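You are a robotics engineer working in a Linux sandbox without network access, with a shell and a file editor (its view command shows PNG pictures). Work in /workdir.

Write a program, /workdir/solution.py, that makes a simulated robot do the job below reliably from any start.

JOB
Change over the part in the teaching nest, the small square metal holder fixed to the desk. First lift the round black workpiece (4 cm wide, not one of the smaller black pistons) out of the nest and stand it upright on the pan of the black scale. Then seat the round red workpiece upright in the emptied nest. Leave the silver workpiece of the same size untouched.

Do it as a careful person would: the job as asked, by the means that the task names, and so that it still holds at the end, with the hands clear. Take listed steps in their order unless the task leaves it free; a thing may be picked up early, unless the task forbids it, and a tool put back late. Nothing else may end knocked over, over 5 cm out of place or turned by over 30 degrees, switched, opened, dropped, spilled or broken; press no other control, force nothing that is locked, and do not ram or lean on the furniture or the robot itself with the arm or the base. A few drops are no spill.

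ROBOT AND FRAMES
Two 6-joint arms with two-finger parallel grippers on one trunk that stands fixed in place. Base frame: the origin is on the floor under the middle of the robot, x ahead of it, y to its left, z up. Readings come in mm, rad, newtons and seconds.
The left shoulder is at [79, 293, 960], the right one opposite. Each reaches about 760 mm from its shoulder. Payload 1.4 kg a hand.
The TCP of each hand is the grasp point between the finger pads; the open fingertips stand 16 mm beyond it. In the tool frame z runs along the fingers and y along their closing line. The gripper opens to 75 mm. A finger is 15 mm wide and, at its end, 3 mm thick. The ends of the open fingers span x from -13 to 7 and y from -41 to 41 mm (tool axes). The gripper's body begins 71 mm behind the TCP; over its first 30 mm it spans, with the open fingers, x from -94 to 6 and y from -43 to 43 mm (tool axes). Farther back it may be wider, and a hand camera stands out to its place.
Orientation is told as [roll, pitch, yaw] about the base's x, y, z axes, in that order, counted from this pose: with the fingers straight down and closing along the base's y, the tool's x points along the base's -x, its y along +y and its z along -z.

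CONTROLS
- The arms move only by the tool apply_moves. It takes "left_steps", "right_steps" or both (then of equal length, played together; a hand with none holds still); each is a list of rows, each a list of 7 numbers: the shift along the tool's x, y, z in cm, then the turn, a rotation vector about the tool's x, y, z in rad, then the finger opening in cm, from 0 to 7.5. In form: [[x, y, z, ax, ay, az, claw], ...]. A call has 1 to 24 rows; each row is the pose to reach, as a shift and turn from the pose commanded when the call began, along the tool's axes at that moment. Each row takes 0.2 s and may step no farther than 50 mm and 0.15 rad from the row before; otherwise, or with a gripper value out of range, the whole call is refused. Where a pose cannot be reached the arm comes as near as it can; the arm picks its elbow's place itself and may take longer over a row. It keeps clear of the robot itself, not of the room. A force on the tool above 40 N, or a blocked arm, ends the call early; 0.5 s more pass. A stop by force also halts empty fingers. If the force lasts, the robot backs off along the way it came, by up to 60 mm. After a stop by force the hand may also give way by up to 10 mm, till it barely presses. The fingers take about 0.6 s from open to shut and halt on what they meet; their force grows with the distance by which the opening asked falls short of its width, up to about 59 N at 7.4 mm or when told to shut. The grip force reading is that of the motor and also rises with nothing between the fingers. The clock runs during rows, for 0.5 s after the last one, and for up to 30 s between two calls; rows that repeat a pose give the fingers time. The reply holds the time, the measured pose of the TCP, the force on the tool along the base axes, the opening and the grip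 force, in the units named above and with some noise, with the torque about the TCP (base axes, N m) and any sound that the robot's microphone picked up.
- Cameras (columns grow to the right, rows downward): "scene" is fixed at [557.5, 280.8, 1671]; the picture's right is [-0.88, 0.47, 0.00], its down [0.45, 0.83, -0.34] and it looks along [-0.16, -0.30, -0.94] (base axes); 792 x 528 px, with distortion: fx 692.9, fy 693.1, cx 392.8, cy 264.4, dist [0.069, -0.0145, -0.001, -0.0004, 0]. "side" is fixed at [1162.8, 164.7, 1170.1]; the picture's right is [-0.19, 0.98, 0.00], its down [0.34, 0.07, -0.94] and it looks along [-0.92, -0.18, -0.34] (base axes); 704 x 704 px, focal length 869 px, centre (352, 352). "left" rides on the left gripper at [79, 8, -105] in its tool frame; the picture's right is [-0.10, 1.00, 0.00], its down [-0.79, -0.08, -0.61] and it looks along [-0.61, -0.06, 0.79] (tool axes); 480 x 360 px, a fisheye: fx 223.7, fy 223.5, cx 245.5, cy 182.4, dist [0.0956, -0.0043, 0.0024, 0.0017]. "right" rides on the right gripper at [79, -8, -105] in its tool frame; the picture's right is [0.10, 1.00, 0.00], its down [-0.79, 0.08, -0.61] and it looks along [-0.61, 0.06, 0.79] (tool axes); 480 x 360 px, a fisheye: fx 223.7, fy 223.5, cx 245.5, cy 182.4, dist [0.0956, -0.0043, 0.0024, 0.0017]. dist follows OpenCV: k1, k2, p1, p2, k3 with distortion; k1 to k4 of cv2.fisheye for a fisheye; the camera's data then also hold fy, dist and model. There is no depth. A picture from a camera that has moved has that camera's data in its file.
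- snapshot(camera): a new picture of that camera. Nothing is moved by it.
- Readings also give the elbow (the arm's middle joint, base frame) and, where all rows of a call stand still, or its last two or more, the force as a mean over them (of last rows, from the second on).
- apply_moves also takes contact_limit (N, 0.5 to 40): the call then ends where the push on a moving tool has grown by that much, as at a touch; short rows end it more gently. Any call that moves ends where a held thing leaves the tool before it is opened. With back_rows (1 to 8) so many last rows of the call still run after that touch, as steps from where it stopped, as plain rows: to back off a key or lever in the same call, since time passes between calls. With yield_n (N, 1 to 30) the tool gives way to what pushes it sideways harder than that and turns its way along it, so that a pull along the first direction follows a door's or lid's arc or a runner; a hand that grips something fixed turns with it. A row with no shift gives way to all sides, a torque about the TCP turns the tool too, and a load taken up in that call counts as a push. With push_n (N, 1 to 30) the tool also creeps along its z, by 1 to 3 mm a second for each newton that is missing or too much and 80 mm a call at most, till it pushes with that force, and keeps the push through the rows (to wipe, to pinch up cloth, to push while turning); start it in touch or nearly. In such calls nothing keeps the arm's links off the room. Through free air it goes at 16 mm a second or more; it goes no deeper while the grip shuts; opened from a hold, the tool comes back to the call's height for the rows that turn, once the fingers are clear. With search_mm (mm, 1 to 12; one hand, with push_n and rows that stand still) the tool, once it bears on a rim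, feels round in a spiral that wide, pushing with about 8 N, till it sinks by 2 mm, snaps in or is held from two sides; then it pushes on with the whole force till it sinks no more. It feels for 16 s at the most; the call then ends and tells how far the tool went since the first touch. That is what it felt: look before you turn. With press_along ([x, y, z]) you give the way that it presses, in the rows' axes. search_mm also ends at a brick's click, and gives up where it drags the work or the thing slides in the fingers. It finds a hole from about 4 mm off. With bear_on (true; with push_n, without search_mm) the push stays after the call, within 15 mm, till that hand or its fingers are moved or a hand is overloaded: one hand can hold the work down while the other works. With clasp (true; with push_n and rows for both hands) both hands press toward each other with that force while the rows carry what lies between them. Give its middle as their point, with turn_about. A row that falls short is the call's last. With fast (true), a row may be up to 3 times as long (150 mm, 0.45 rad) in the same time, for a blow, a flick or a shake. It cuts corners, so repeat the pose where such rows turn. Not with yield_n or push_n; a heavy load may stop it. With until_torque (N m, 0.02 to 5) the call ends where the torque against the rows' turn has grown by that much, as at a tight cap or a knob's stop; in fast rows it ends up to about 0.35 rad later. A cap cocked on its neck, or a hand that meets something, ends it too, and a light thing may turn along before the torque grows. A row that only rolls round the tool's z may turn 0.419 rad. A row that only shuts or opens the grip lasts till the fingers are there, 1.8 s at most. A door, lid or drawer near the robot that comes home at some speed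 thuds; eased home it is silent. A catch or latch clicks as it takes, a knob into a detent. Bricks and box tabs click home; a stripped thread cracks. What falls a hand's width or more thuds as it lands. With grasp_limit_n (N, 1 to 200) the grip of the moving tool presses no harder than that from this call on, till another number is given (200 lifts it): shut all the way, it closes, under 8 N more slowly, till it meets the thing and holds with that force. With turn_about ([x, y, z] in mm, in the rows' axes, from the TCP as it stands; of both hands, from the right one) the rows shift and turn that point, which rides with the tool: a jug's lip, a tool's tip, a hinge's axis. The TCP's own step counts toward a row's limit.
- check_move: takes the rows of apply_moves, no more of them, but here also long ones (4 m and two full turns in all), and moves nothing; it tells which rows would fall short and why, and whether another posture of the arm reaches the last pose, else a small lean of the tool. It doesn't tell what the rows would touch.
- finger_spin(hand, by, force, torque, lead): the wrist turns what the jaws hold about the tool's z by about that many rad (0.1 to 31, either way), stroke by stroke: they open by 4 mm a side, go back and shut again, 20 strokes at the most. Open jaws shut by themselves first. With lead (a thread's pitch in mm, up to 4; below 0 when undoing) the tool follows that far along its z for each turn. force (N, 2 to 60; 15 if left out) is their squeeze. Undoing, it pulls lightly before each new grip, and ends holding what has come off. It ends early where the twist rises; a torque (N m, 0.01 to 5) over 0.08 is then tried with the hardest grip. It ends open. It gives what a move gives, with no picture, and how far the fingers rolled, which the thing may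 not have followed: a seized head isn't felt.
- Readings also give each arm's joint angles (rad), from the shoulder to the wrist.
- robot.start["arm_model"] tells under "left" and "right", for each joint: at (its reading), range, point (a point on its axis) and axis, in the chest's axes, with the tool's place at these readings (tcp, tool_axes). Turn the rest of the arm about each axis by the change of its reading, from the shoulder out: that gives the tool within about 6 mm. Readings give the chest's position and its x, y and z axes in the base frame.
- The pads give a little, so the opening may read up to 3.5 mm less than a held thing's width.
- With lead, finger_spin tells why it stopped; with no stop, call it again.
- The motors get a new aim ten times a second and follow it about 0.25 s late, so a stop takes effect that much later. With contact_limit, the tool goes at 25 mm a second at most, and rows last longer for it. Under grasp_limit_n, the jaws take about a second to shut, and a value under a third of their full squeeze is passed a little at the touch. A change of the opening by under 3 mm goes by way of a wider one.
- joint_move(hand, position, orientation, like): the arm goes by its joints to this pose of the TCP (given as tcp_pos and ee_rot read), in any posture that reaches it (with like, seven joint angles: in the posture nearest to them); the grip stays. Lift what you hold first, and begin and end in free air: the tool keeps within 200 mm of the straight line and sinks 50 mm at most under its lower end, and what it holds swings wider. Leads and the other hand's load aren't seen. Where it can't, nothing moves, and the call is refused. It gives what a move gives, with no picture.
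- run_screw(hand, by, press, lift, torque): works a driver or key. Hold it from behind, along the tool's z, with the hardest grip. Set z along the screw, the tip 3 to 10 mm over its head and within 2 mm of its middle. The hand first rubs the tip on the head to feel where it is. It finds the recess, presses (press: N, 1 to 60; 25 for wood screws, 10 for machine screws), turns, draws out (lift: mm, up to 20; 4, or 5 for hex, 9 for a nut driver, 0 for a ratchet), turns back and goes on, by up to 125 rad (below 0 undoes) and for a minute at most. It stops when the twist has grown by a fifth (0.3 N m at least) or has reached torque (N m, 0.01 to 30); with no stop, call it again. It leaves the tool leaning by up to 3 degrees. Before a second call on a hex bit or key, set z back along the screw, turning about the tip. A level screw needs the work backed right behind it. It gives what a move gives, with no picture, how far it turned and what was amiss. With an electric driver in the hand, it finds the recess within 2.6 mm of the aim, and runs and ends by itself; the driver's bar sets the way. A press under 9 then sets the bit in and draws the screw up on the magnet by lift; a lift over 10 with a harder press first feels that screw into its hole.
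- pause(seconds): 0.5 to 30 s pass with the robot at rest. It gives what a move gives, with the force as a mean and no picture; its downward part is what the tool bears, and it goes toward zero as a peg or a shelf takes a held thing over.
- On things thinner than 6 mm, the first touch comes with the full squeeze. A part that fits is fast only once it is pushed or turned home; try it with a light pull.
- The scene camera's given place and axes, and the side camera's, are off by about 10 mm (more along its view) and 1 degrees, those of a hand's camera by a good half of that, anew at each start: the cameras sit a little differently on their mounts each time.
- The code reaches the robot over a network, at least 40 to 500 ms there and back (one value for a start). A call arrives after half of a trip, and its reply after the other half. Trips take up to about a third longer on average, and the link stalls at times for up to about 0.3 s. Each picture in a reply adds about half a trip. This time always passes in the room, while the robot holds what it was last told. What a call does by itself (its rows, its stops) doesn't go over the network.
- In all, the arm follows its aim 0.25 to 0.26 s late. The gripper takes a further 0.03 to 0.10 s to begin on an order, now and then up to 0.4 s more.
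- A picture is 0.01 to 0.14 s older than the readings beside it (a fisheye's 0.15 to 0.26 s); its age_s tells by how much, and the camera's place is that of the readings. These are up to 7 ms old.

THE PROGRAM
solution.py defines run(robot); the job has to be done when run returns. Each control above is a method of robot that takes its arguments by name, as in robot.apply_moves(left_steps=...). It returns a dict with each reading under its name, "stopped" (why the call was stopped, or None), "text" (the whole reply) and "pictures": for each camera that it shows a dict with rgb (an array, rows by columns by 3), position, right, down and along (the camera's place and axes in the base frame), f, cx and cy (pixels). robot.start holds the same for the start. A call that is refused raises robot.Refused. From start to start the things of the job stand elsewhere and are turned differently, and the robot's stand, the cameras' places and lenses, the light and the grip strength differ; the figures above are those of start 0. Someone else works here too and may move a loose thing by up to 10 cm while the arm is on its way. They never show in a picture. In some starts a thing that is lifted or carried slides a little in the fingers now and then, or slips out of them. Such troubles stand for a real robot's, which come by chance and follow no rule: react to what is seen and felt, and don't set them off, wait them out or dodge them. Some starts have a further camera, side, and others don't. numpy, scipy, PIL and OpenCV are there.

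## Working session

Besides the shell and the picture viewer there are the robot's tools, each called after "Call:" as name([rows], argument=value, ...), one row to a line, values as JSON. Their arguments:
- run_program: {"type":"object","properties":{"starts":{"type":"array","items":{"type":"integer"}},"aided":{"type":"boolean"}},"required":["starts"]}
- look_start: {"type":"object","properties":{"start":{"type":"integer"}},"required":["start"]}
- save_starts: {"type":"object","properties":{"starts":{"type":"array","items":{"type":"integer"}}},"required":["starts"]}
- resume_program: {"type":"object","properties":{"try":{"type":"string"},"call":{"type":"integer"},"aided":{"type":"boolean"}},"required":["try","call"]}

Start 0 reads:
time: 0.0
left_tcp_pos: [349.5, 182.4, 967.7]
left_ee_rot: [-0.01, -0.003, -0.002]
left_force: [0.6, 0.6, -0.1]
left_torque: [-0.01, 0.0, 0.02]
left_finger_gap: 75.2
left_finger_force: 0.1
left_joint angles: [0.335, 0.307, 0.0, 1.518, 1.309, 1.562, 0.333]
left_elbow: [154.0, 268.8, 1214.0]
right_tcp_pos: [256.3, -90.6, 1000.5]
right_ee_rot: [0.011, 0.0, 0.0]
right_force: [0.8, -0.1, -0.5]
right_torque: [-0.04, -0.01, -0.01]
right_finger_gap: 74.9
right_finger_force: 0.1
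right_joint angles: [0.712, 0.175, 0.0, 1.553, 1.407, 1.562, 0.712]
right_elbow: [110.8, -259.2, 1220.4]
chest position: [-0.1, 0.2, 959.9]
chest axes: [[1.0, -0.0002, 0.0], [0.0002, 1.0, 0.0], [0.0, 0.0, 1.0]]
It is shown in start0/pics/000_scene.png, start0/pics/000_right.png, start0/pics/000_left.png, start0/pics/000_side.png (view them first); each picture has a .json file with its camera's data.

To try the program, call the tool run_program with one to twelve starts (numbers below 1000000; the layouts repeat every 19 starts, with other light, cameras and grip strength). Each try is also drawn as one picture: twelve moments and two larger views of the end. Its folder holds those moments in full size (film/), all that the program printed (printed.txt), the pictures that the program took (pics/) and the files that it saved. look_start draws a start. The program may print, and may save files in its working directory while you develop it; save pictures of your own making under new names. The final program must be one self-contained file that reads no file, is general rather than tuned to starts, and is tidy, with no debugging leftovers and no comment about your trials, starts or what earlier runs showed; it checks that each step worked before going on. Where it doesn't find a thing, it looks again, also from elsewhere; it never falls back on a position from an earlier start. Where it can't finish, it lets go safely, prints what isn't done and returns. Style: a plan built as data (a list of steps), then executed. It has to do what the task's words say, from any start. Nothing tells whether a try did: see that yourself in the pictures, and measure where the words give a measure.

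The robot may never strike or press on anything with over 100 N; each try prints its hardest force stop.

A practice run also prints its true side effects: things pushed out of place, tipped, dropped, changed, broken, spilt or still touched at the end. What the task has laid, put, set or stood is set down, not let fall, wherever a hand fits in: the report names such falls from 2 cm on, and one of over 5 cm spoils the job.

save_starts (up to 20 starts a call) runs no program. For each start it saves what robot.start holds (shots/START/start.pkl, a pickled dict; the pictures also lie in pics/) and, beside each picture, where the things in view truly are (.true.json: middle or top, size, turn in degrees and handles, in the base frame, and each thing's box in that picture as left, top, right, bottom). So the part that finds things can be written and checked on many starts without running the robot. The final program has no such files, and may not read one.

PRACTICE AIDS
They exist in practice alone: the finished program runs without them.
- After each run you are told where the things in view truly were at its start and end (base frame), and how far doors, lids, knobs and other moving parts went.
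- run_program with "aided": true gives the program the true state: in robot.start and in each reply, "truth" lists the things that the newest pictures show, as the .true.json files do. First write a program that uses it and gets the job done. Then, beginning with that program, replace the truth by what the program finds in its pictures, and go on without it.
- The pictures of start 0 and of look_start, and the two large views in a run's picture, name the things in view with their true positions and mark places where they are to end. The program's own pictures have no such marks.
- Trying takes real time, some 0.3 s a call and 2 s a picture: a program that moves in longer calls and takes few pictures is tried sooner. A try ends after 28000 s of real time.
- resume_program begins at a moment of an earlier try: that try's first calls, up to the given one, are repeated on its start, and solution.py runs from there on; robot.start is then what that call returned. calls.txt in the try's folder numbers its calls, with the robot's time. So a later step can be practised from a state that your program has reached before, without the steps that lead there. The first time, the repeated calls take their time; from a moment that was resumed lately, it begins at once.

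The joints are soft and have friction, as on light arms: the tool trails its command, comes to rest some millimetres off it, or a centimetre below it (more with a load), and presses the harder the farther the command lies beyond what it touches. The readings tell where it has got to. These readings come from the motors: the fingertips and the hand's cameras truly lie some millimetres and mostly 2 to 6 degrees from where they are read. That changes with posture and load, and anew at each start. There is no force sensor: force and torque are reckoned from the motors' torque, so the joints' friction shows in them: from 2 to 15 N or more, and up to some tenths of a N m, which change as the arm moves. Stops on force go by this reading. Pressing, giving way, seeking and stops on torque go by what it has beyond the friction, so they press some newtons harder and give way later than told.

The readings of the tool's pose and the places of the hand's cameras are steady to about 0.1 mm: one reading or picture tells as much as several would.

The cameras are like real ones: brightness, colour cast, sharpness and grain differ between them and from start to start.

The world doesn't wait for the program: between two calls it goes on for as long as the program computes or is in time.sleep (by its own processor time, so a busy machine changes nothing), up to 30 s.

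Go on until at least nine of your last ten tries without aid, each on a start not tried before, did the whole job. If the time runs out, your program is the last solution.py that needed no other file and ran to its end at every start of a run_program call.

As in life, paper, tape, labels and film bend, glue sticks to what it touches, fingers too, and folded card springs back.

```bash
cd /workdir; ls -laR . | head -50; cat start0/pics/*.json; nproc; python3 -c "import cv2, scipy, numpy; print(cv2.__version__, scipy.__version__, numpy.__version__)"
```

```text
.:
total 16
drwxr-xr-x  4 agent agent 4096 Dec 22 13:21 .
drwxr-xr-x 22 root  root  4096 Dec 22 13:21 ..
drwxr-xr-x  2 agent agent 4096 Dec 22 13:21 pics
drwxr-xr-x  3 agent agent 4096 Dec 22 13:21 start0

./pics:
total 8
drwxr-xr-x 2 agent agent 4096 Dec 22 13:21 .
drwxr-xr-x 4 agent agent 4096 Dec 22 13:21 ..

./start0:
total 12
drwxr-xr-x 3 agent agent 4096 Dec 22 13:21 .
drwxr-xr-x 4 agent agent 4096 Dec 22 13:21 ..
drwxr-xr-x 2 agent agent 4096 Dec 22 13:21 pics

./start0/pics:
total 1516
drwxr-xr-x 2 agent agent   4096 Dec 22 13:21 .
drwxr-xr-x 3 agent agent   4096 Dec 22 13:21 ..
-rw-r--r-- 1 agent agent    274 Jan  1  1970 000_left.json
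-rw-r--r-- 1 agent agent 217901 Jan  1  1970 000_left.png
-rw-r--r-- 1 agent agent    270 Jan  1  1970 000_right.json
-rw-r--r-- 1 agent agent 222870 Jan  1  1970 000_right.png
-rw-r--r-- 1 agent agent    274 Jan  1  1970 000_scene.json
-rw-r--r-- 1 agent agent 503867 Jan  1  1970 000_scene.png
-rw-r--r-- 1 agent agent    197 Jan  1  1970 000_side.json
-rw-r--r-- 1 agent agent 570863 Jan  1  1970 000_side.png
{"position": [270.0, 190.9, 1072.2], "right": [0.0985, 0.9951, -0.0085], "down": [0.7843, -0.0723, 0.6161], "along": [0.6124, -0.0673, -0.7876], "f": 223.7, "cx": 245.5, "cy": 182.4, "fy": 223.5, "dist": [0.0956, -0.0043, 0.0024, 0.0017], "model": "fisheye", "age_s": 0.196}{"position": [176.8, -99.4, 1104.5], "right": [-0.0989, 0.995, 0.0115], "down": [0.7871, 0.071, 0.6127], "along": [0.6089, 0.0697, -0.7902], "f": 223.7, "cx": 245.5, "cy": 182.4, "fy": 223.5, "dist": [0.0956, -0.0043, 0.0024, 0.0017], "model": "fisheye", "age_s": 0.219}{"position": [557.5, 280.8, 1671.0], "right": [-0.8801, 0.4747, 0.0], "down": [0.4465, 0.8277, -0.3399], "along": [-0.1613, -0.2991, -0.9405], "f": 692.9, "cx": 392.8, "cy": 264.4, "fy": 693.1, "dist": [0.069, -0.0145, -0.001, -0.0004, 0], "model": "radial", "age_s": 0.044}{"position": [1162.8, 164.7, 1170.1], "right": [-0.1912, 0.9816, 0.0], "down": [0.3358, 0.0654, -0.9396], "along": [-0.9223, -0.1796, -0.3421], "f": 868.6, "cx": 352.0, "cy": 352.0, "age_s": 0.047}2
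4.12.0 1.16.1 2.3.5
```

View /workdir/start0/pics/000_scene.png

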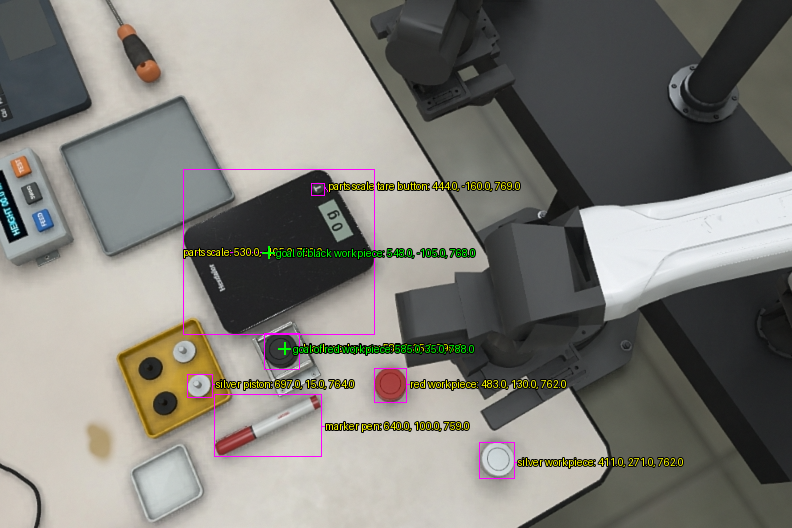

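View /workdir/start0/pics/000_right.png

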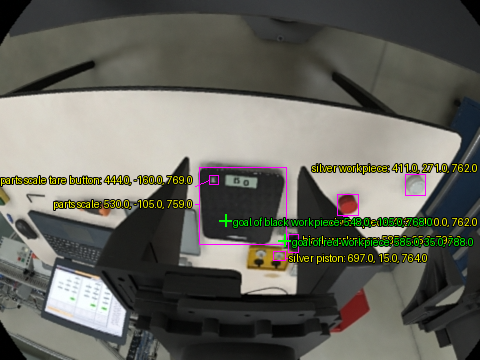

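View /workdir/start0/pics/000_left.png

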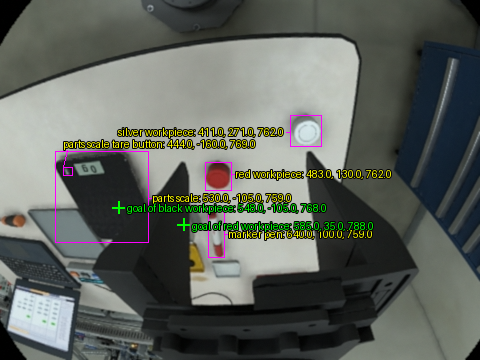

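View /workdir/start0/pics/000_side.png

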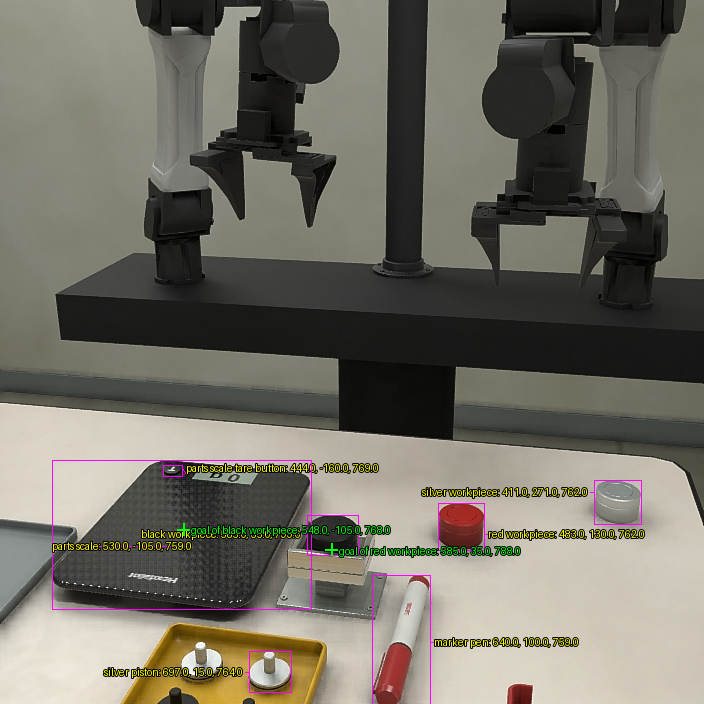

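Call:
save_starts(starts=[0,1,2,3,4,5,6,7,8,9,10,11,12,13,14,15,16,17,18,19])

```text
shots/0: start.pkl, pics/000_scene.true.json, pics/000_right.true.json, pics/000_left.true.json, pics/000_side.true.json
shots/1: start.pkl, pics/000_scene.true.json, pics/000_right.true.json, pics/000_left.true.json, pics/000_side.true.json
shots/2: start.pkl, pics/000_scene.true.json, pics/000_right.true.json, pics/000_left.true.json, pics/000_side.true.json
shots/3: start.pkl, pics/000_scene.true.json, pics/000_right.true.json, pics/000_left.true.json, pics/000_side.true.json
shots/4: start.pkl, pics/000_scene.true.json, pics/000_right.true.json, pics/000_left.true.json, pics/000_side.true.json
shots/5: start.pkl, pics/000_scene.true.json, pics/000_right.true.json, pics/000_left.true.json, pics/000_side.true.json
shots/6: start.pkl, pics/000_scene.true.json, pics/000_right.true.json, pics/000_left.true.json, pics/000_side.true.json
shots/7: start.pkl, pics/000_scene.true.json, pics/000_right.true.json, pics/000_left.true.json, pics/000_side.true.json
shots/8: start.pkl, pics/000_scene.true.json, pics/000_right.true.json, pics/000_left.true.json, pics/000_side.true.json
shots/9: start.pkl, pics/000_scene.true.json, pics/000_right.true.json, pics/000_left.true.json, pics/000_side.true.json
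shots/10: start.pkl, pics/000_scene.true.json, pics/000_right.true.json, pics/000_left.true.json, pics/000_side.true.json
shots/11: start.pkl, pics/000_scene.true.json, pics/000_right.true.json, pics/000_left.true.json, pics/000_side.true.json
shots/12: start.pkl, pics/000_scene.true.json, pics/000_right.true.json, pics/000_left.true.json, pics/000_side.true.json
shots/13: start.pkl, pics/000_scene.true.json, pics/000_right.true.json, pics/000_left.true.json, pics/000_side.true.json
shots/14: start.pkl, pics/000_scene.true.json, pics/000_right.true.json, pics/000_left.true.json, pics/000_side.true.json
shots/15: start.pkl, pics/000_scene.true.json, pics/000_right.true.json, pics/000_left.true.json, pics/000_side.true.json
shots/16: start.pkl, pics/000_scene.true.json, pics/000_right.true.json, pics/000_left.true.json, pics/000_side.true.json
shots/17: start.pkl, pics/000_scene.true.json, pics/000_right.true.json, pics/000_left.true.json, pics/000_side.true.json
shots/18: start.pkl, pics/000_scene.true.json, pics/000_right.true.json, pics/000_left.true.json, pics/000_side.true.json
shots/19: start.pkl, pics/000_scene.true.json, pics/000_right.true.json, pics/000_left.true.json, pics/000_side.true.json
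```

```bash
cd /workdir; ls shots/0/pics shots/1/pics; cat shots/0/pics/000_scene.true.json; echo; cat shots/0/pics/000_left.true.json; python3 -c "
import pickle
s=pickle.load(open('shots/0/start.pkl','rb'))
for k,v in s.items():
    if k=='pictures':
        for c,p in v.items(): print(c,{a:(b if a!='rgb' else b.shape) for a,b in p.items()})
    else: print(k,repr(v))
"
```

```text
shots/0/pics:
000_left.json
000_left.png
000_left.true.json
000_right.json
000_right.png
000_right.true.json
000_scene.json
000_scene.png
000_scene.true.json
000_side.json
000_side.png
000_side.true.json

shots/1/pics:
000_left.json
000_left.png
000_left.true.json
000_right.json
000_right.png
000_right.true.json
000_scene.json
000_scene.png
000_scene.true.json
000_side.json
000_side.png
000_side.true.json
{"time_s": 0.0, "things": [{"name": "black workpiece", "centre": [585.0, 35.0, 799.0], "size": [40.0, 40.0, 22.0], "yaw": -90.0, "tilt": 0, "foot_top_z": [788.0, 810.0], "box": [264, 333, 299, 369]}, {"name": "parts scale pan", "top": [548.0, -105.0, 768.0], "size": [146.0, 140.0], "yaw": -90.0}, {"name": "red workpiece", "centre": [483.0, 130.0, 762.0], "size": [40.0, 40.0, 25.0], "yaw": -30.0, "tilt": 0, "foot_top_z": [750.0, 775.0], "box": [374, 368, 406, 402]}, {"name": "teaching nest on the desk", "top": [585.0, 35.0, 788.0], "size": [46.0, 46.0], "yaw": -90.0}, {"name": "silver workpiece", "centre": [411.0, 271.0, 762.0], "size": [40.0, 40.0, 25.0], "yaw": 92.0, "tilt": 0, "foot_top_z": [750.0, 775.0], "box": [479, 442, 514, 478]}, {"name": "parts scale tare button", "centre": [444.0, -160.0, 769.0], "handles": [[444.0, -160.0, 771.0]], "moves": "slides", "axis": [0.0, 0.0, -1.0], "now": -0.0, "shut_open": [0.0, 2.0], "box": [311, 183, 324, 195]}, {"name": "parts scale", "centre": [530.0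, -105.0, 759.0], "size": [170.0, 220.0, 18.0], "yaw": -90.0, "tilt": 0, "foot_top_z": [750.0, 768.0], "box": [183, 169, 374, 334]}, {"name": "marker pen", "centre": [640.0, 100.0, 759.0], "size": [135.0, 20.0, 18.0], "yaw": -2.0, "tilt": 0, "foot_top_z": [750.0, 768.0], "box": [214, 394, 321, 456]}, {"name": "silver piston", "centre": [697.0, 15.0, 764.0], "size": [30.0, 30.0, 20.0], "yaw": -90.0, "tilt": 0, "foot_top_z": [754.0, 774.0], "box": [187, 374, 212, 397]}]}
{"time_s": 0.0, "things": [{"name": "black workpiece", "centre": [585.0, 35.0, 799.0], "size": [40.0, 40.0, 22.0], "yaw": -90.0, "tilt": 0, "foot_top_z": [788.0, 810.0]}, {"name": "parts scale pan", "top": [548.0, -105.0, 768.0], "size": [146.0, 140.0], "yaw": -90.0}, {"name": "red workpiece", "centre": [483.0, 130.0, 762.0], "size": [40.0, 40.0, 25.0], "yaw": -30.0, "tilt": 0, "foot_top_z": [750.0, 775.0], "box": [205, 162, 231, 190]}, {"name": "teaching nest on the desk", "top": [585.0, 35.0, 788.0], "size": [46.0, 46.0], "yaw": -90.0}, {"name": "silver workpiece", "centre": [411.0, 271.0, 762.0], "size": [40.0, 40.0, 25.0], "yaw": 92.0, "tilt": 0, "foot_top_z": [750.0, 775.0], "box": [290, 115, 321, 146]}, {"name": "parts scale tare button", "centre": [444.0, -160.0, 769.0], "handles": [[444.0, -160.0, 771.0]], "moves": "slides", "axis": [0.0, 0.0, -1.0], "now": -0.0, "shut_open": [0.0, 2.0], "box": [63, 167, 72, 175]}, {"name": "parts scale", "centre": [530.0, -105.0, 759.0], "size": [170.0, 220.0, 18.0], "yaw": -90.0, "tilt": 0, "foot_top_z": [750.0, 768.0], "box": [55, 151, 148, 242]}, {"name": "marker pen", "centre": [640.0, 100.0, 759.0], "size": [135.0, 20.0, 18.0], "yaw": -2.0, "tilt": 0, "foot_top_z": [750.0, 768.0], "box": [208, 211, 224, 257]}, {"name": "silver piston", "centre": [697.0, 15.0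, 764.0], "size": [30.0, 30.0, 20.0], "yaw": -90.0, "tilt": 0, "foot_top_z": [754.0, 774.0]}]}stopped None
text 'time: 0.0\nleft_tcp_pos: [349.5, 182.4, 967.7]\nleft_ee_rot: [-0.01, -0.003, -0.002]\nleft_force: [0.6, 0.6, -0.1]\nleft_torque: [-0.01, 0.0, 0.02]\nleft_finger_gap: 75.2\nleft_finger_force: 0.1\nleft_joint angles: [0.335, 0.307, 0.0, 1.518, 1.309, 1.562, 0.333]\nleft_elbow: [154.0, 268.8, 1214.0]\nright_tcp_pos: [256.3, -90.6, 1000.5]\nright_ee_rot: [0.011, 0.0, 0.0]\nright_force: [0.8, -0.1, -0.5]\nright_torque: [-0.04, -0.01, -0.01]\nright_finger_gap: 74.9\nright_finger_force: 0.1\nright_joint angles: [0.712, 0.175, 0.0, 1.553, 1.407, 1.562, 0.712]\nright_elbow: [110.8, -259.2, 1220.4]\nchest position: [-0.1, 0.2, 959.9]\nchest axes: [[1.0, -0.0002, 0.0], [0.0002, 1.0, 0.0], [0.0, 0.0, 1.0]]'
time 0.0
left_tcp_pos [349.5, 182.4, 967.7]
left_ee_rot [-0.01, -0.003, -0.002]
left_force [0.6, 0.6, -0.1]
left_torque [-0.01, 0.0, 0.02]
left_finger_gap 75.2
left_finger_force 0.1
left_joint angles [0.335, 0.307, 0.0, 1.518, 1.309, 1.562, 0.333]
left_elbow [154.0, 268.8, 1214.0]
right_tcp_pos [256.3, -90.6, 1000.5]
right_ee_rot [0.011, 0.0, 0.0]
right_force [0.8, -0.1, -0.5]
right_torque [-0.04, -0.01, -0.01]
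right_finger_gap 74.9
right_finger_force 0.1
right_joint angles [0.712, 0.175, 0.0, 1.553, 1.407, 1.562, 0.712]
right_elbow [110.8, -259.2, 1220.4]
chest position [-0.1, 0.2, 959.9]
chest axes [[1.0, -0.0002, 0.0], [0.0002, 1.0, 0.0], [0.0, 0.0, 1.0]]
scene {'position': array([ 557.5,  280.8, 1671. ]), 'right': array([-0.8801,  0.4747,  0.    ]), 'down': array([ 0.4465,  0.8277, -0.3399]), 'along': array([-0.1613, -0.2991, -0.9405]), 'f': 692.9, 'cx': 392.8, 'cy': 264.4, 'fy': 693.1, 'dist': array([ 0.069 , -0.0145, -0.001 , -0.0004,  0.    ]), 'model': 'radial', 'age_s': 0.044, 'rgb': (528, 792, 3)}
right {'position': array([ 176.8,  -99.4, 1104.5]), 'right': array([-0.0989,  0.995 ,  0.0115]), 'down': array([0.7871, 0.071 , 0.6127]), 'along': array([ 0.6089,  0.0697, -0.7902]), 'f': 223.7, 'cx': 245.5, 'cy': 182.4, 'fy': 223.5, 'dist': array([ 0.0956, -0.0043,  0.0024,  0.0017]), 'model': 'fisheye', 'age_s': 0.219, 'rgb': (360, 480, 3)}
left {'position': array([ 270. ,  190.9, 1072.2]), 'right': array([ 0.0985,  0.9951, -0.0085]), 'down': array([ 0.7843, -0.0723,  0.6161]), 'along': array([ 0.6124, -0.0673, -0.7876]), 'f': 223.7, 'cx': 245.5, 'cy': 182.4, 'fy': 223.5, 'dist': array([ 0.0956, -0.0043,  0.0024,  0.0017]), 'model': 'fisheye', 'age_s': 0.196, 'rgb': (360, 480, 3)}
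side {'position': array([1162.8,  164.7, 1170.1]), 'right': array([-0.1912,  0.9816,  0.    ]), 'down': array([ 0.3358,  0.0654, -0.9396]), 'along': array([-0.9223, -0.1796, -0.3421]), 'f': 868.6, 'cx': 352.0, 'cy': 352.0, 'age_s': 0.047, 'rgb': (704, 704, 3)}
arm_model {'left': {'at': [0.3351, 0.30718, 0.0, 1.51791, 1.30952, 1.56294, 0.33353], 'range': [[-2.58309, 3.01942], [-1.53589, 2.05949], [0.0, 0.0], [0.03491, 3.05433], [-1.53589, 1.53589], [0.03491, 3.10669], [-2.05949, 2.05949]], 'point': [[60.0, 300.0, -40.9], [78.9, 293.4, 0.0], [78.9, 293.4, 0.0], [154.2, 267.2, 251.6], [392.4, 184.2, 248.1], [430.2, 171.1, 174.4], [393.1, 183.7, 138.8]], 'axis': [[0.0, 0.0, -1.0], [0.3289, 0.9444, 0.0], [0.0, 0.0, 0.0], [0.3289, 0.9444, 0.0], [0.3289, 0.9444, 0.0], [0.9443, -0.3289, 0.0069], [-0.004, 0.0097, 0.9999]], 'slides': [False, False, False, False, False, False, False], 'tcp': [349.6, 182.5, 7.6], 'tool_axes': [[-1.0, 0.0017, -0.004], [0.0017, 1.0, -0.0097], [0.004, -0.0097, -0.9999]]}, 'right': {'at': [0.71279, 0.17418, 0.0, 1.55422, 1.40656, 1.56242, 0.71227], 'range': [[-2.58309, 3.01942], [-1.53589, 2.05949], [0.0, 0.0], [0.03491, 3.05433], [-1.53589, 1.53589], [0.03491, 3.10669], [-2.05949, 2.05949]], 'point': [[60.0, -300.0, -40.9], [75.1, -286.9, 0.0], [75.1, -286.9, 0.0], [109.7, -257.0, 260.0], [299.9, -92.6, 280.8], [330.2, -66.4, 207.1], [300.3, -91.9, 171.5]], 'axis': [[0.0, 0.0, 1.0], [-0.654, 0.7565, 0.0], [0.0, 0.0, 0.0], [-0.654, 0.7565, 0.0], [-0.654, 0.7565, 0.0], [-0.7565, -0.654, -0.0068], [-0.0004, 0.0109, -0.9999]], 'slides': [False, False, False, False, False, False, False], 'tcp': [256.2, -90.5, 40.6], 'tool_axes': [[-1.0, -0.0007, 0.0004], [-0.0007, 0.9999, 0.0109], [-0.0004, 0.0109, -0.9999]]}}
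```

```bash
cd /workdir; cat > summ.py <<'E'
import pickle,json,glob,sys
import numpy as np
for i in sorted(int(p.split('/')[1]) for p in glob.glob('shots/*')):
    s=pickle.load(open(f'shots/{i}/start.pkl','rb'))
    T={}
    for f in glob.glob(f'shots/{i}/pics/*.true.json'):
        for t in json.load(open(f))['things']: T[t['name']]=t
    def g(n):
        t=T.get(n)
        if not t: return None
        return [int(x) for x in t.get('centre',t.get('top'))],t.get('yaw'),t.get('size')
    print(i,list(s['pictures']),'chest',s['chest position'],'L',s['left_tcp_pos'],'R',s['right_tcp_pos'],'cam',s['pictures']['scene']['position'],s['pictures']['scene']['f'],s['pictures']['scene']['rgb'].shape, s['pictures']['left']['rgb'].shape, s['pictures']['left']['f'])
    for n in ['black workpiece','teaching nest on the desk','red workpiece','silver workpiece','parts scale pan','parts scale']:
        print('    ',n,g(n))
    print('    ',[n for n in T if n not in ['black workpiece','teaching nest on the desk','red workpiece','silver workpiece','parts scale pan','parts scale']])
E
python3 summ.py
python3 - <<'E'
import cv2,numpy as np
for k in range(4):
    ims=[cv2.imread(f'/workdir/shots/{i}/pics/000_scene.png') for i in range(k*6,min(20,k*6+6))]
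    ims=[cv2.resize(i,(792,528)) for i in ims]
    while len(ims)<6: ims.append(ims[0]*0)
    cv2.imwrite(f'/workdir/pics/m{k}.png',np.vstack([np.hstack(ims[j:j+2]) for j in (0,2,4)]))
E
```

```text
0 ['scene', 'right', 'left', 'side'] chest [-0.1, 0.2, 959.9] L [349.5, 182.4, 967.7] R [256.3, -90.6, 1000.5] cam [ 557.5  280.8 1671. ] 692.9 (528, 792, 3) (360, 480, 3) 223.7
     black workpiece ([585, 35, 799], -90.0, [40.0, 40.0, 22.0])
     teaching nest on the desk ([585, 35, 788], -90.0, [46.0, 46.0])
     red workpiece ([483, 130, 762], -30.0, [40.0, 40.0, 25.0])
     silver workpiece ([411, 271, 762], 92.0, [40.0, 40.0, 25.0])
     parts scale pan ([548, -105, 768], -90.0, [146.0, 140.0])
     parts scale ([530, -105, 759], -90.0, [170.0, 220.0, 18.0])
     ['parts scale tare button', 'marker pen', 'silver piston']
1 ['scene', 'right', 'left', 'side'] chest [-0.0, 0.0, 959.9] L [299.8, 148.3, 989.0] R [320.2, -94.9, 967.3] cam [ 610.1  284.8 1664.4] 692.9 (528, 792, 3) (360, 480, 3) 223.7
     black workpiece ([635, 85, 799], -90.0, [40.0, 40.0, 22.0])
     teaching nest on the desk ([635, 85, 788], -90.0, [46.0, 46.0])
     red workpiece ([474, 132, 762], 170.0, [40.0, 40.0, 25.0])
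     silver workpiece ([516, 253, 762], 173.0, [40.0, 40.0, 25.0])
     parts scale pan ([598, -55, 768], -90.0, [146.0, 140.0])
     parts scale ([580, -55, 759], -90.0, [170.0, 220.0, 18.0])
     ['parts scale tare button']
2 ['scene', 'right', 'left', 'side'] chest [0.0, 0.0, 960.0] L [294.8, 159.7, 1028.7] R [298.6, -149.5, 966.8] cam [ 535.5   44.  1730.9] 692.9 (528, 792, 3) (360, 480, 3) 223.7
     black workpiece ([685, 30, 799], 84.0, [40.0, 40.0, 22.0])
     teaching nest on the desk ([685, 35, 788], -90.0, [46.0, 46.0])
     red workpiece ([467, 51, 762], -68.0, [40.0, 40.0, 25.0])
     silver workpiece ([428, 214, 762], 90.0, [40.0, 40.0, 25.0])
     parts scale pan ([648, -105, 768], -90.0, [146.0, 140.0])
     parts scale ([630, -105, 759], -90.0, [170.0, 220.0, 18.0])
     ['parts scale tare button']
3 ['scene', 'right', 'left', 'side'] chest [-0.0, -0.0, 959.9] L [316.9, 232.8, 966.0] R [318.7, -100.0, 967.0] cam [ 714.7    5.3 1662.3] 565.2 (528, 792, 3) (360, 480, 3) 223.7
     black workpiece ([635, 85, 799], -90.0, [40.0, 40.0, 22.0])
     teaching nest on the desk ([635, 85, 788], -90.0, [46.0, 46.0])
     red workpiece ([502, 269, 762], 36.0, [40.0, 40.0, 25.0])
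     silver workpiece ([561, 162, 762], -53.0, [40.0, 40.0, 25.0])
     parts scale pan ([598, -55, 768], -90.0, [146.0, 140.0])
     parts scale ([580, -55, 759], -90.0, [170.0, 220.0, 18.0])
     ['parts scale tare button', 'marker pen']
4 ['scene', 'right', 'left', 'side'] chest [-0.0, 0.0, 960.2] L [306.0, 136.0, 967.0] R [299.5, -141.2, 1004.4] cam [ 494.9  287.9 1669.7] 692.9 (528, 792, 3) (360, 480, 3) 223.7
     black workpiece ([635, 35, 799], -90.0, [40.0, 40.0, 22.0])
     teaching nest on the desk ([635, 35, 788], -90.0, [46.0, 46.0])
     red workpiece ([400, 99, 762], 55.0, [40.0, 40.0, 25.0])
     silver workpiece ([473, 163, 762], -169.0, [40.0, 40.0, 25.0])
     parts scale pan ([598, -105, 768], -90.0, [146.0, 140.0])
     parts scale ([580, -105, 759], -90.0, [170.0, 220.0, 18.0])
     ['parts scale tare button', 'marker pen']
5 ['scene', 'right', 'left', 'side'] chest [-0.1, 0.1, 960.1] L [286.3, 173.8, 997.4] R [264.3, -69.5, 966.8] cam [ 476.7  352.8 1656.8] 692.9 (528, 792, 3) (360, 480, 3) 223.7
     black workpiece ([685, 35, 799], -90.0, [40.0, 40.0, 22.0])
     teaching nest on the desk ([685, 35, 788], -90.0, [46.0, 46.0])
     red workpiece ([635, 161, 762], 71.0, [40.0, 40.0, 25.0])
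     silver workpiece ([548, 223, 762], 135.0, [40.0, 40.0, 25.0])
     parts scale pan ([648, -105, 768], -90.0, [146.0, 140.0])
     parts scale ([630, -105, 759], -90.0, [170.0, 220.0, 18.0])
     ['parts scale tare button']
6 ['scene', 'right', 'left', 'side'] chest [-0.0, 0.1, 960.0] L [319.5, 230.2, 1009.9] R [321.4, -92.3, 967.1] cam [ 527.4  -34.6 1695.2] 681.6 (528, 792, 3) (360, 480, 3) 223.7
     black workpiece ([635, 85, 799], -90.0, [40.0, 40.0, 22.0])
     teaching nest on the desk ([635, 85, 788], -90.0, [46.0, 46.0])
     red workpiece ([511, 272, 762], -35.0, [40.0, 40.0, 25.0])
     silver workpiece ([523, 178, 762], -179.0, [40.0, 40.0, 25.0])
     parts scale pan ([598, -55, 768], -90.0, [146.0, 140.0])
     parts scale ([580, -55, 759], -90.0, [170.0, 220.0, 18.0])
     ['parts scale tare button']
7 ['scene', 'right', 'left', 'side'] chest [-0.0, 0.0, 960.1] L [300.5, 145.0, 967.2] R [319.4, -86.8, 966.8] cam [ 456.1  330.  1743.9] 692.9 (528, 792, 3) (360, 480, 3) 223.7
     black workpiece ([685, 85, 799], -90.0, [40.0, 40.0, 22.0])
     teaching nest on the desk ([685, 85, 788], -90.0, [46.0, 46.0])
     red workpiece ([438, 80, 762], 14.0, [40.0, 40.0, 25.0])
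     silver workpiece ([489, 346, 762], 42.0, [40.0, 40.0, 25.0])
     parts scale pan ([648, -55, 768], -90.0, [146.0, 140.0])
     parts scale ([630, -55, 759], -90.0, [170.0, 220.0, 18.0])
     ['parts scale tare button']
8 ['scene', 'right', 'left', 'side'] chest [0.0, 0.1, 960.0] L [308.7, 124.2, 967.9] R [305.7, -131.9, 967.0] cam [ 476.6  319.1 1678.9] 692.9 (528, 792, 3) (360, 480, 3) 223.7
     black workpiece ([585, -15, 799], -90.0, [40.0, 40.0, 22.0])
     teaching nest on the desk ([585, -15, 788], -90.0, [46.0, 46.0])
     red workpiece ([436, 129, 762], -91.0, [40.0, 40.0, 25.0])
     silver workpiece ([375, 244, 762], -135.0, [40.0, 40.0, 25.0])
     parts scale pan ([548, -155, 768], -90.0, [146.0, 140.0])
     parts scale ([530, -155, 759], -90.0, [170.0, 220.0, 18.0])
     ['parts scale tare button', 'marker pen', 'silver piston']
9 ['scene', 'right', 'left', 'side'] chest [0.1, -0.2, 960.0] L [316.3, 109.0, 969.2] R [301.2, -138.4, 966.6] cam [ 576.4  -32.5 2059.2] 692.9 (528, 792, 3) (360, 480, 3) 223.7
     black workpiece ([585, -15, 799], -90.0, [40.0, 40.0, 22.0])
     teaching nest on the desk ([585, -15, 788], -90.0, [46.0, 46.0])
     red workpiece ([440, 59, 762], -83.0, [40.0, 40.0, 25.0])
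     silver workpiece ([429, 198, 762], 28.0, [40.0, 40.0, 25.0])
     parts scale pan ([548, -155, 768], -90.0, [146.0, 140.0])
     parts scale ([530, -155, 759], -90.0, [170.0, 220.0, 18.0])
     ['parts scale tare button', 'marker pen']
10 ['scene', 'right', 'left', 'side'] chest [0.1, -0.1, 960.0] L [316.8, 101.4, 967.8] R [336.3, -205.4, 967.0] cam [ 215.3  -74.1 2039.8] 692.9 (528, 792, 3) (360, 480, 3) 223.7
     black workpiece ([585, -15, 799], -90.0, [40.0, 40.0, 22.0])
     teaching nest on the desk ([585, -15, 788], -90.0, [46.0, 46.0])
     red workpiece ([431, 33, 762], -165.0, [40.0, 40.0, 25.0])
     silver workpiece ([337, 140, 762], -89.0, [40.0, 40.0, 25.0])
     parts scale pan ([548, -155, 768], -90.0, [146.0, 140.0])
     parts scale ([530, -155, 759], -90.0, [170.0, 220.0, 18.0])
     ['parts scale tare button', 'marker pen', 'grey workpiece pallet', 'silver piston']
11 ['scene', 'right', 'left', 'side'] chest [0.1, 0.2, 959.9] L [333.2, 207.9, 965.8] R [286.6, -422.4, 986.2] cam [ 625.8 -234.1 1752.9] 662.1 (528, 792, 3) (360, 480, 3) 223.7
     black workpiece ([635, 85, 799], -90.0, [40.0, 40.0, 22.0])
     teaching nest on the desk ([635, 85, 788], -90.0, [46.0, 46.0])
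     red workpiece ([428, 258, 762], -147.0, [40.0, 40.0, 25.0])
     silver workpiece ([444, 365, 762], -161.0, [40.0, 40.0, 25.0])
     parts scale pan ([598, -55, 768], -90.0, [146.0, 140.0])
     parts scale ([580, -55, 759], -90.0, [170.0, 220.0, 18.0])
     ['parts scale tare button', 'cross screwdriver', 'marker pen']
12 ['scene', 'right', 'left', 'side'] chest [0.2, 0.1, 959.9] L [340.9, 197.8, 967.3] R [308.3, -126.5, 967.3] cam [ 584.   107.7 1721.9] 692.9 (528, 792, 3) (360, 480, 3) 223.7
     black workpiece ([635, 35, 799], -90.0, [40.0, 40.0, 22.0])
     teaching nest on the desk ([635, 35, 788], -90.0, [46.0, 46.0])
     red workpiece ([372, 107, 762], 133.0, [40.0, 40.0, 25.0])
     silver workpiece ([544, 201, 762], -132.0, [40.0, 40.0, 25.0])
     parts scale pan ([598, -105, 768], -90.0, [146.0, 140.0])
     parts scale ([580, -105, 759], -90.0, [170.0, 220.0, 18.0])
     ['parts scale tare button', 'marker pen']
13 ['scene', 'right', 'left', 'side'] chest [0.0, 0.2, 960.1] L [315.2, 112.3, 967.4] R [304.6, -133.2, 966.8] cam [ 687.5  160.2 1711.1] 692.9 (528, 792, 3) (360, 480, 3) 223.7
     black workpiece ([685, -15, 799], -90.0, [40.0, 40.0, 22.0])
     teaching nest on the desk ([685, -15, 788], -90.0, [46.0, 46.0])
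     red workpiece ([539, 2, 762], 76.0, [40.0, 40.0, 25.0])
     silver workpiece ([515, 260, 762], 158.0, [40.0, 40.0, 25.0])
     parts scale pan ([648, -155, 768], -90.0, [146.0, 140.0])
     parts scale ([630, -155, 759], -90.0, [170.0, 220.0, 18.0])
     ['parts scale tare button']
14 ['scene', 'right', 'left', 'side'] chest [-0.0, -0.1, 959.9] L [308.5, 125.5, 967.7] R [263.6, -82.5, 1027.1] cam [ 691.2   22.5 1658.2] 692.9 (528, 792, 3) (360, 480, 3) 223.7
     black workpiece ([635, 35, 799], -90.0, [40.0, 40.0, 22.0])
     teaching nest on the desk ([635, 35, 788], -90.0, [46.0, 46.0])
     red workpiece ([491, 51, 762], 137.0, [40.0, 40.0, 25.0])
     silver workpiece ([478, 163, 762], 107.0, [40.0, 40.0, 25.0])
     parts scale pan ([598, -105, 768], -90.0, [146.0, 140.0])
     parts scale ([580, -105, 759], -90.0, [170.0, 220.0, 18.0])
     ['parts scale tare button', 'marker pen']
15 ['scene', 'right', 'left', 'side'] chest [-0.2, -0.1, 960.0] L [341.4, 195.9, 966.8] R [305.9, -129.9, 967.0] cam [ 264.3 -177.9 1718.5] 692.9 (528, 792, 3) (360, 480, 3) 223.7
     black workpiece ([679, 31, 799], 13.0, [40.0, 40.0, 22.0])
     teaching nest on the desk ([685, 35, 788], -90.0, [46.0, 46.0])
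     red workpiece ([420, 115, 762], -15.0, [40.0, 40.0, 25.0])
     silver workpiece ([540, 302, 762], 28.0, [40.0, 40.0, 25.0])
     parts scale pan ([648, -105, 768], -90.0, [146.0, 140.0])
     parts scale ([630, -105, 759], -90.0, [170.0, 220.0, 18.0])
     ['parts scale tare button']
16 ['scene', 'right', 'left', 'side'] chest [0.0, 0.1, 959.9] L [309.9, 118.5, 967.3] R [314.5, -109.2, 967.3] cam [ 422.7   16.1 1707.5] 692.9 (528, 792, 3) (360, 480, 3) 223.7
     black workpiece ([635, -15, 799], -90.0, [40.0, 40.0, 22.0])
     teaching nest on the desk ([635, -15, 788], -90.0, [46.0, 46.0])
     red workpiece ([576, 102, 762], -118.0, [40.0, 40.0, 25.0])
     silver workpiece ([506, 218, 762], 33.0, [40.0, 40.0, 25.0])
     parts scale pan ([598, -155, 768], -90.0, [146.0, 140.0])
     parts scale ([580, -155, 759], -90.0, [170.0, 220.0, 18.0])
     ['parts scale tare button', 'marker pen']
17 ['scene', 'right', 'left', 'side'] chest [0.2, -0.1, 959.9] L [311.2, 124.7, 967.3] R [259.4, -87.2, 1022.9] cam [ 561.9  -29.4 1658.1] 692.9 (528, 792, 3) (360, 480, 3) 223.7
     black workpiece ([585, 35, 799], -90.0, [40.0, 40.0, 22.0])
     teaching nest on the desk ([585, 35, 788], -90.0, [46.0, 46.0])
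     red workpiece ([511, 137, 762], -80.0, [40.0, 40.0, 25.0])
     silver workpiece ([342, 140, 762], -23.0, [40.0, 40.0, 25.0])
     parts scale pan ([548, -105, 768], -90.0, [146.0, 140.0])
     parts scale ([530, -105, 759], -90.0, [170.0, 220.0, 18.0])
     ['parts scale tare button', 'marker pen']
18 ['scene', 'right', 'left', 'side'] chest [0.1, 0.0, 960.0] L [312.5, 114.6, 967.5] R [297.7, -150.1, 966.8] cam [ 631.5  -58.3 1661.7] 616.3 (528, 792, 3) (360, 480, 3) 223.7
     black workpiece ([635, -15, 799], -90.0, [40.0, 40.0, 22.0])
     teaching nest on the desk ([635, -15, 788], -90.0, [46.0, 46.0])
     red workpiece ([543, 101, 762], -135.0, [40.0, 40.0, 25.0])
     silver workpiece ([403, -15, 762], -82.0, [40.0, 40.0, 25.0])
     parts scale pan ([598, -155, 768], -90.0, [146.0, 140.0])
     parts scale ([580, -155, 759], -90.0, [170.0, 220.0, 18.0])
     ['parts scale tare button', 'marker pen']
19 ['scene', 'right', 'left', 'side'] chest [0.1, 0.1, 960.1] L [347.9, 186.2, 967.6] R [254.8, -94.6, 1005.2] cam [ 586.1  113.3 1696.7] 692.9 (528, 792, 3) (360, 480, 3) 223.7
     black workpiece ([585, 35, 799], -90.0, [40.0, 40.0, 22.0])
     teaching nest on the desk ([585, 35, 788], -90.0, [46.0, 46.0])
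     red workpiece ([483, 130, 762], -30.0, [40.0, 40.0, 25.0])
     silver workpiece ([411, 271, 762], 92.0, [40.0, 40.0, 25.0])
     parts scale pan ([548, -105, 768], -90.0, [146.0, 140.0])
     parts scale ([530, -105, 759], -90.0, [170.0, 220.0, 18.0])
     ['parts scale tare button', 'marker pen', 'silver piston']
```

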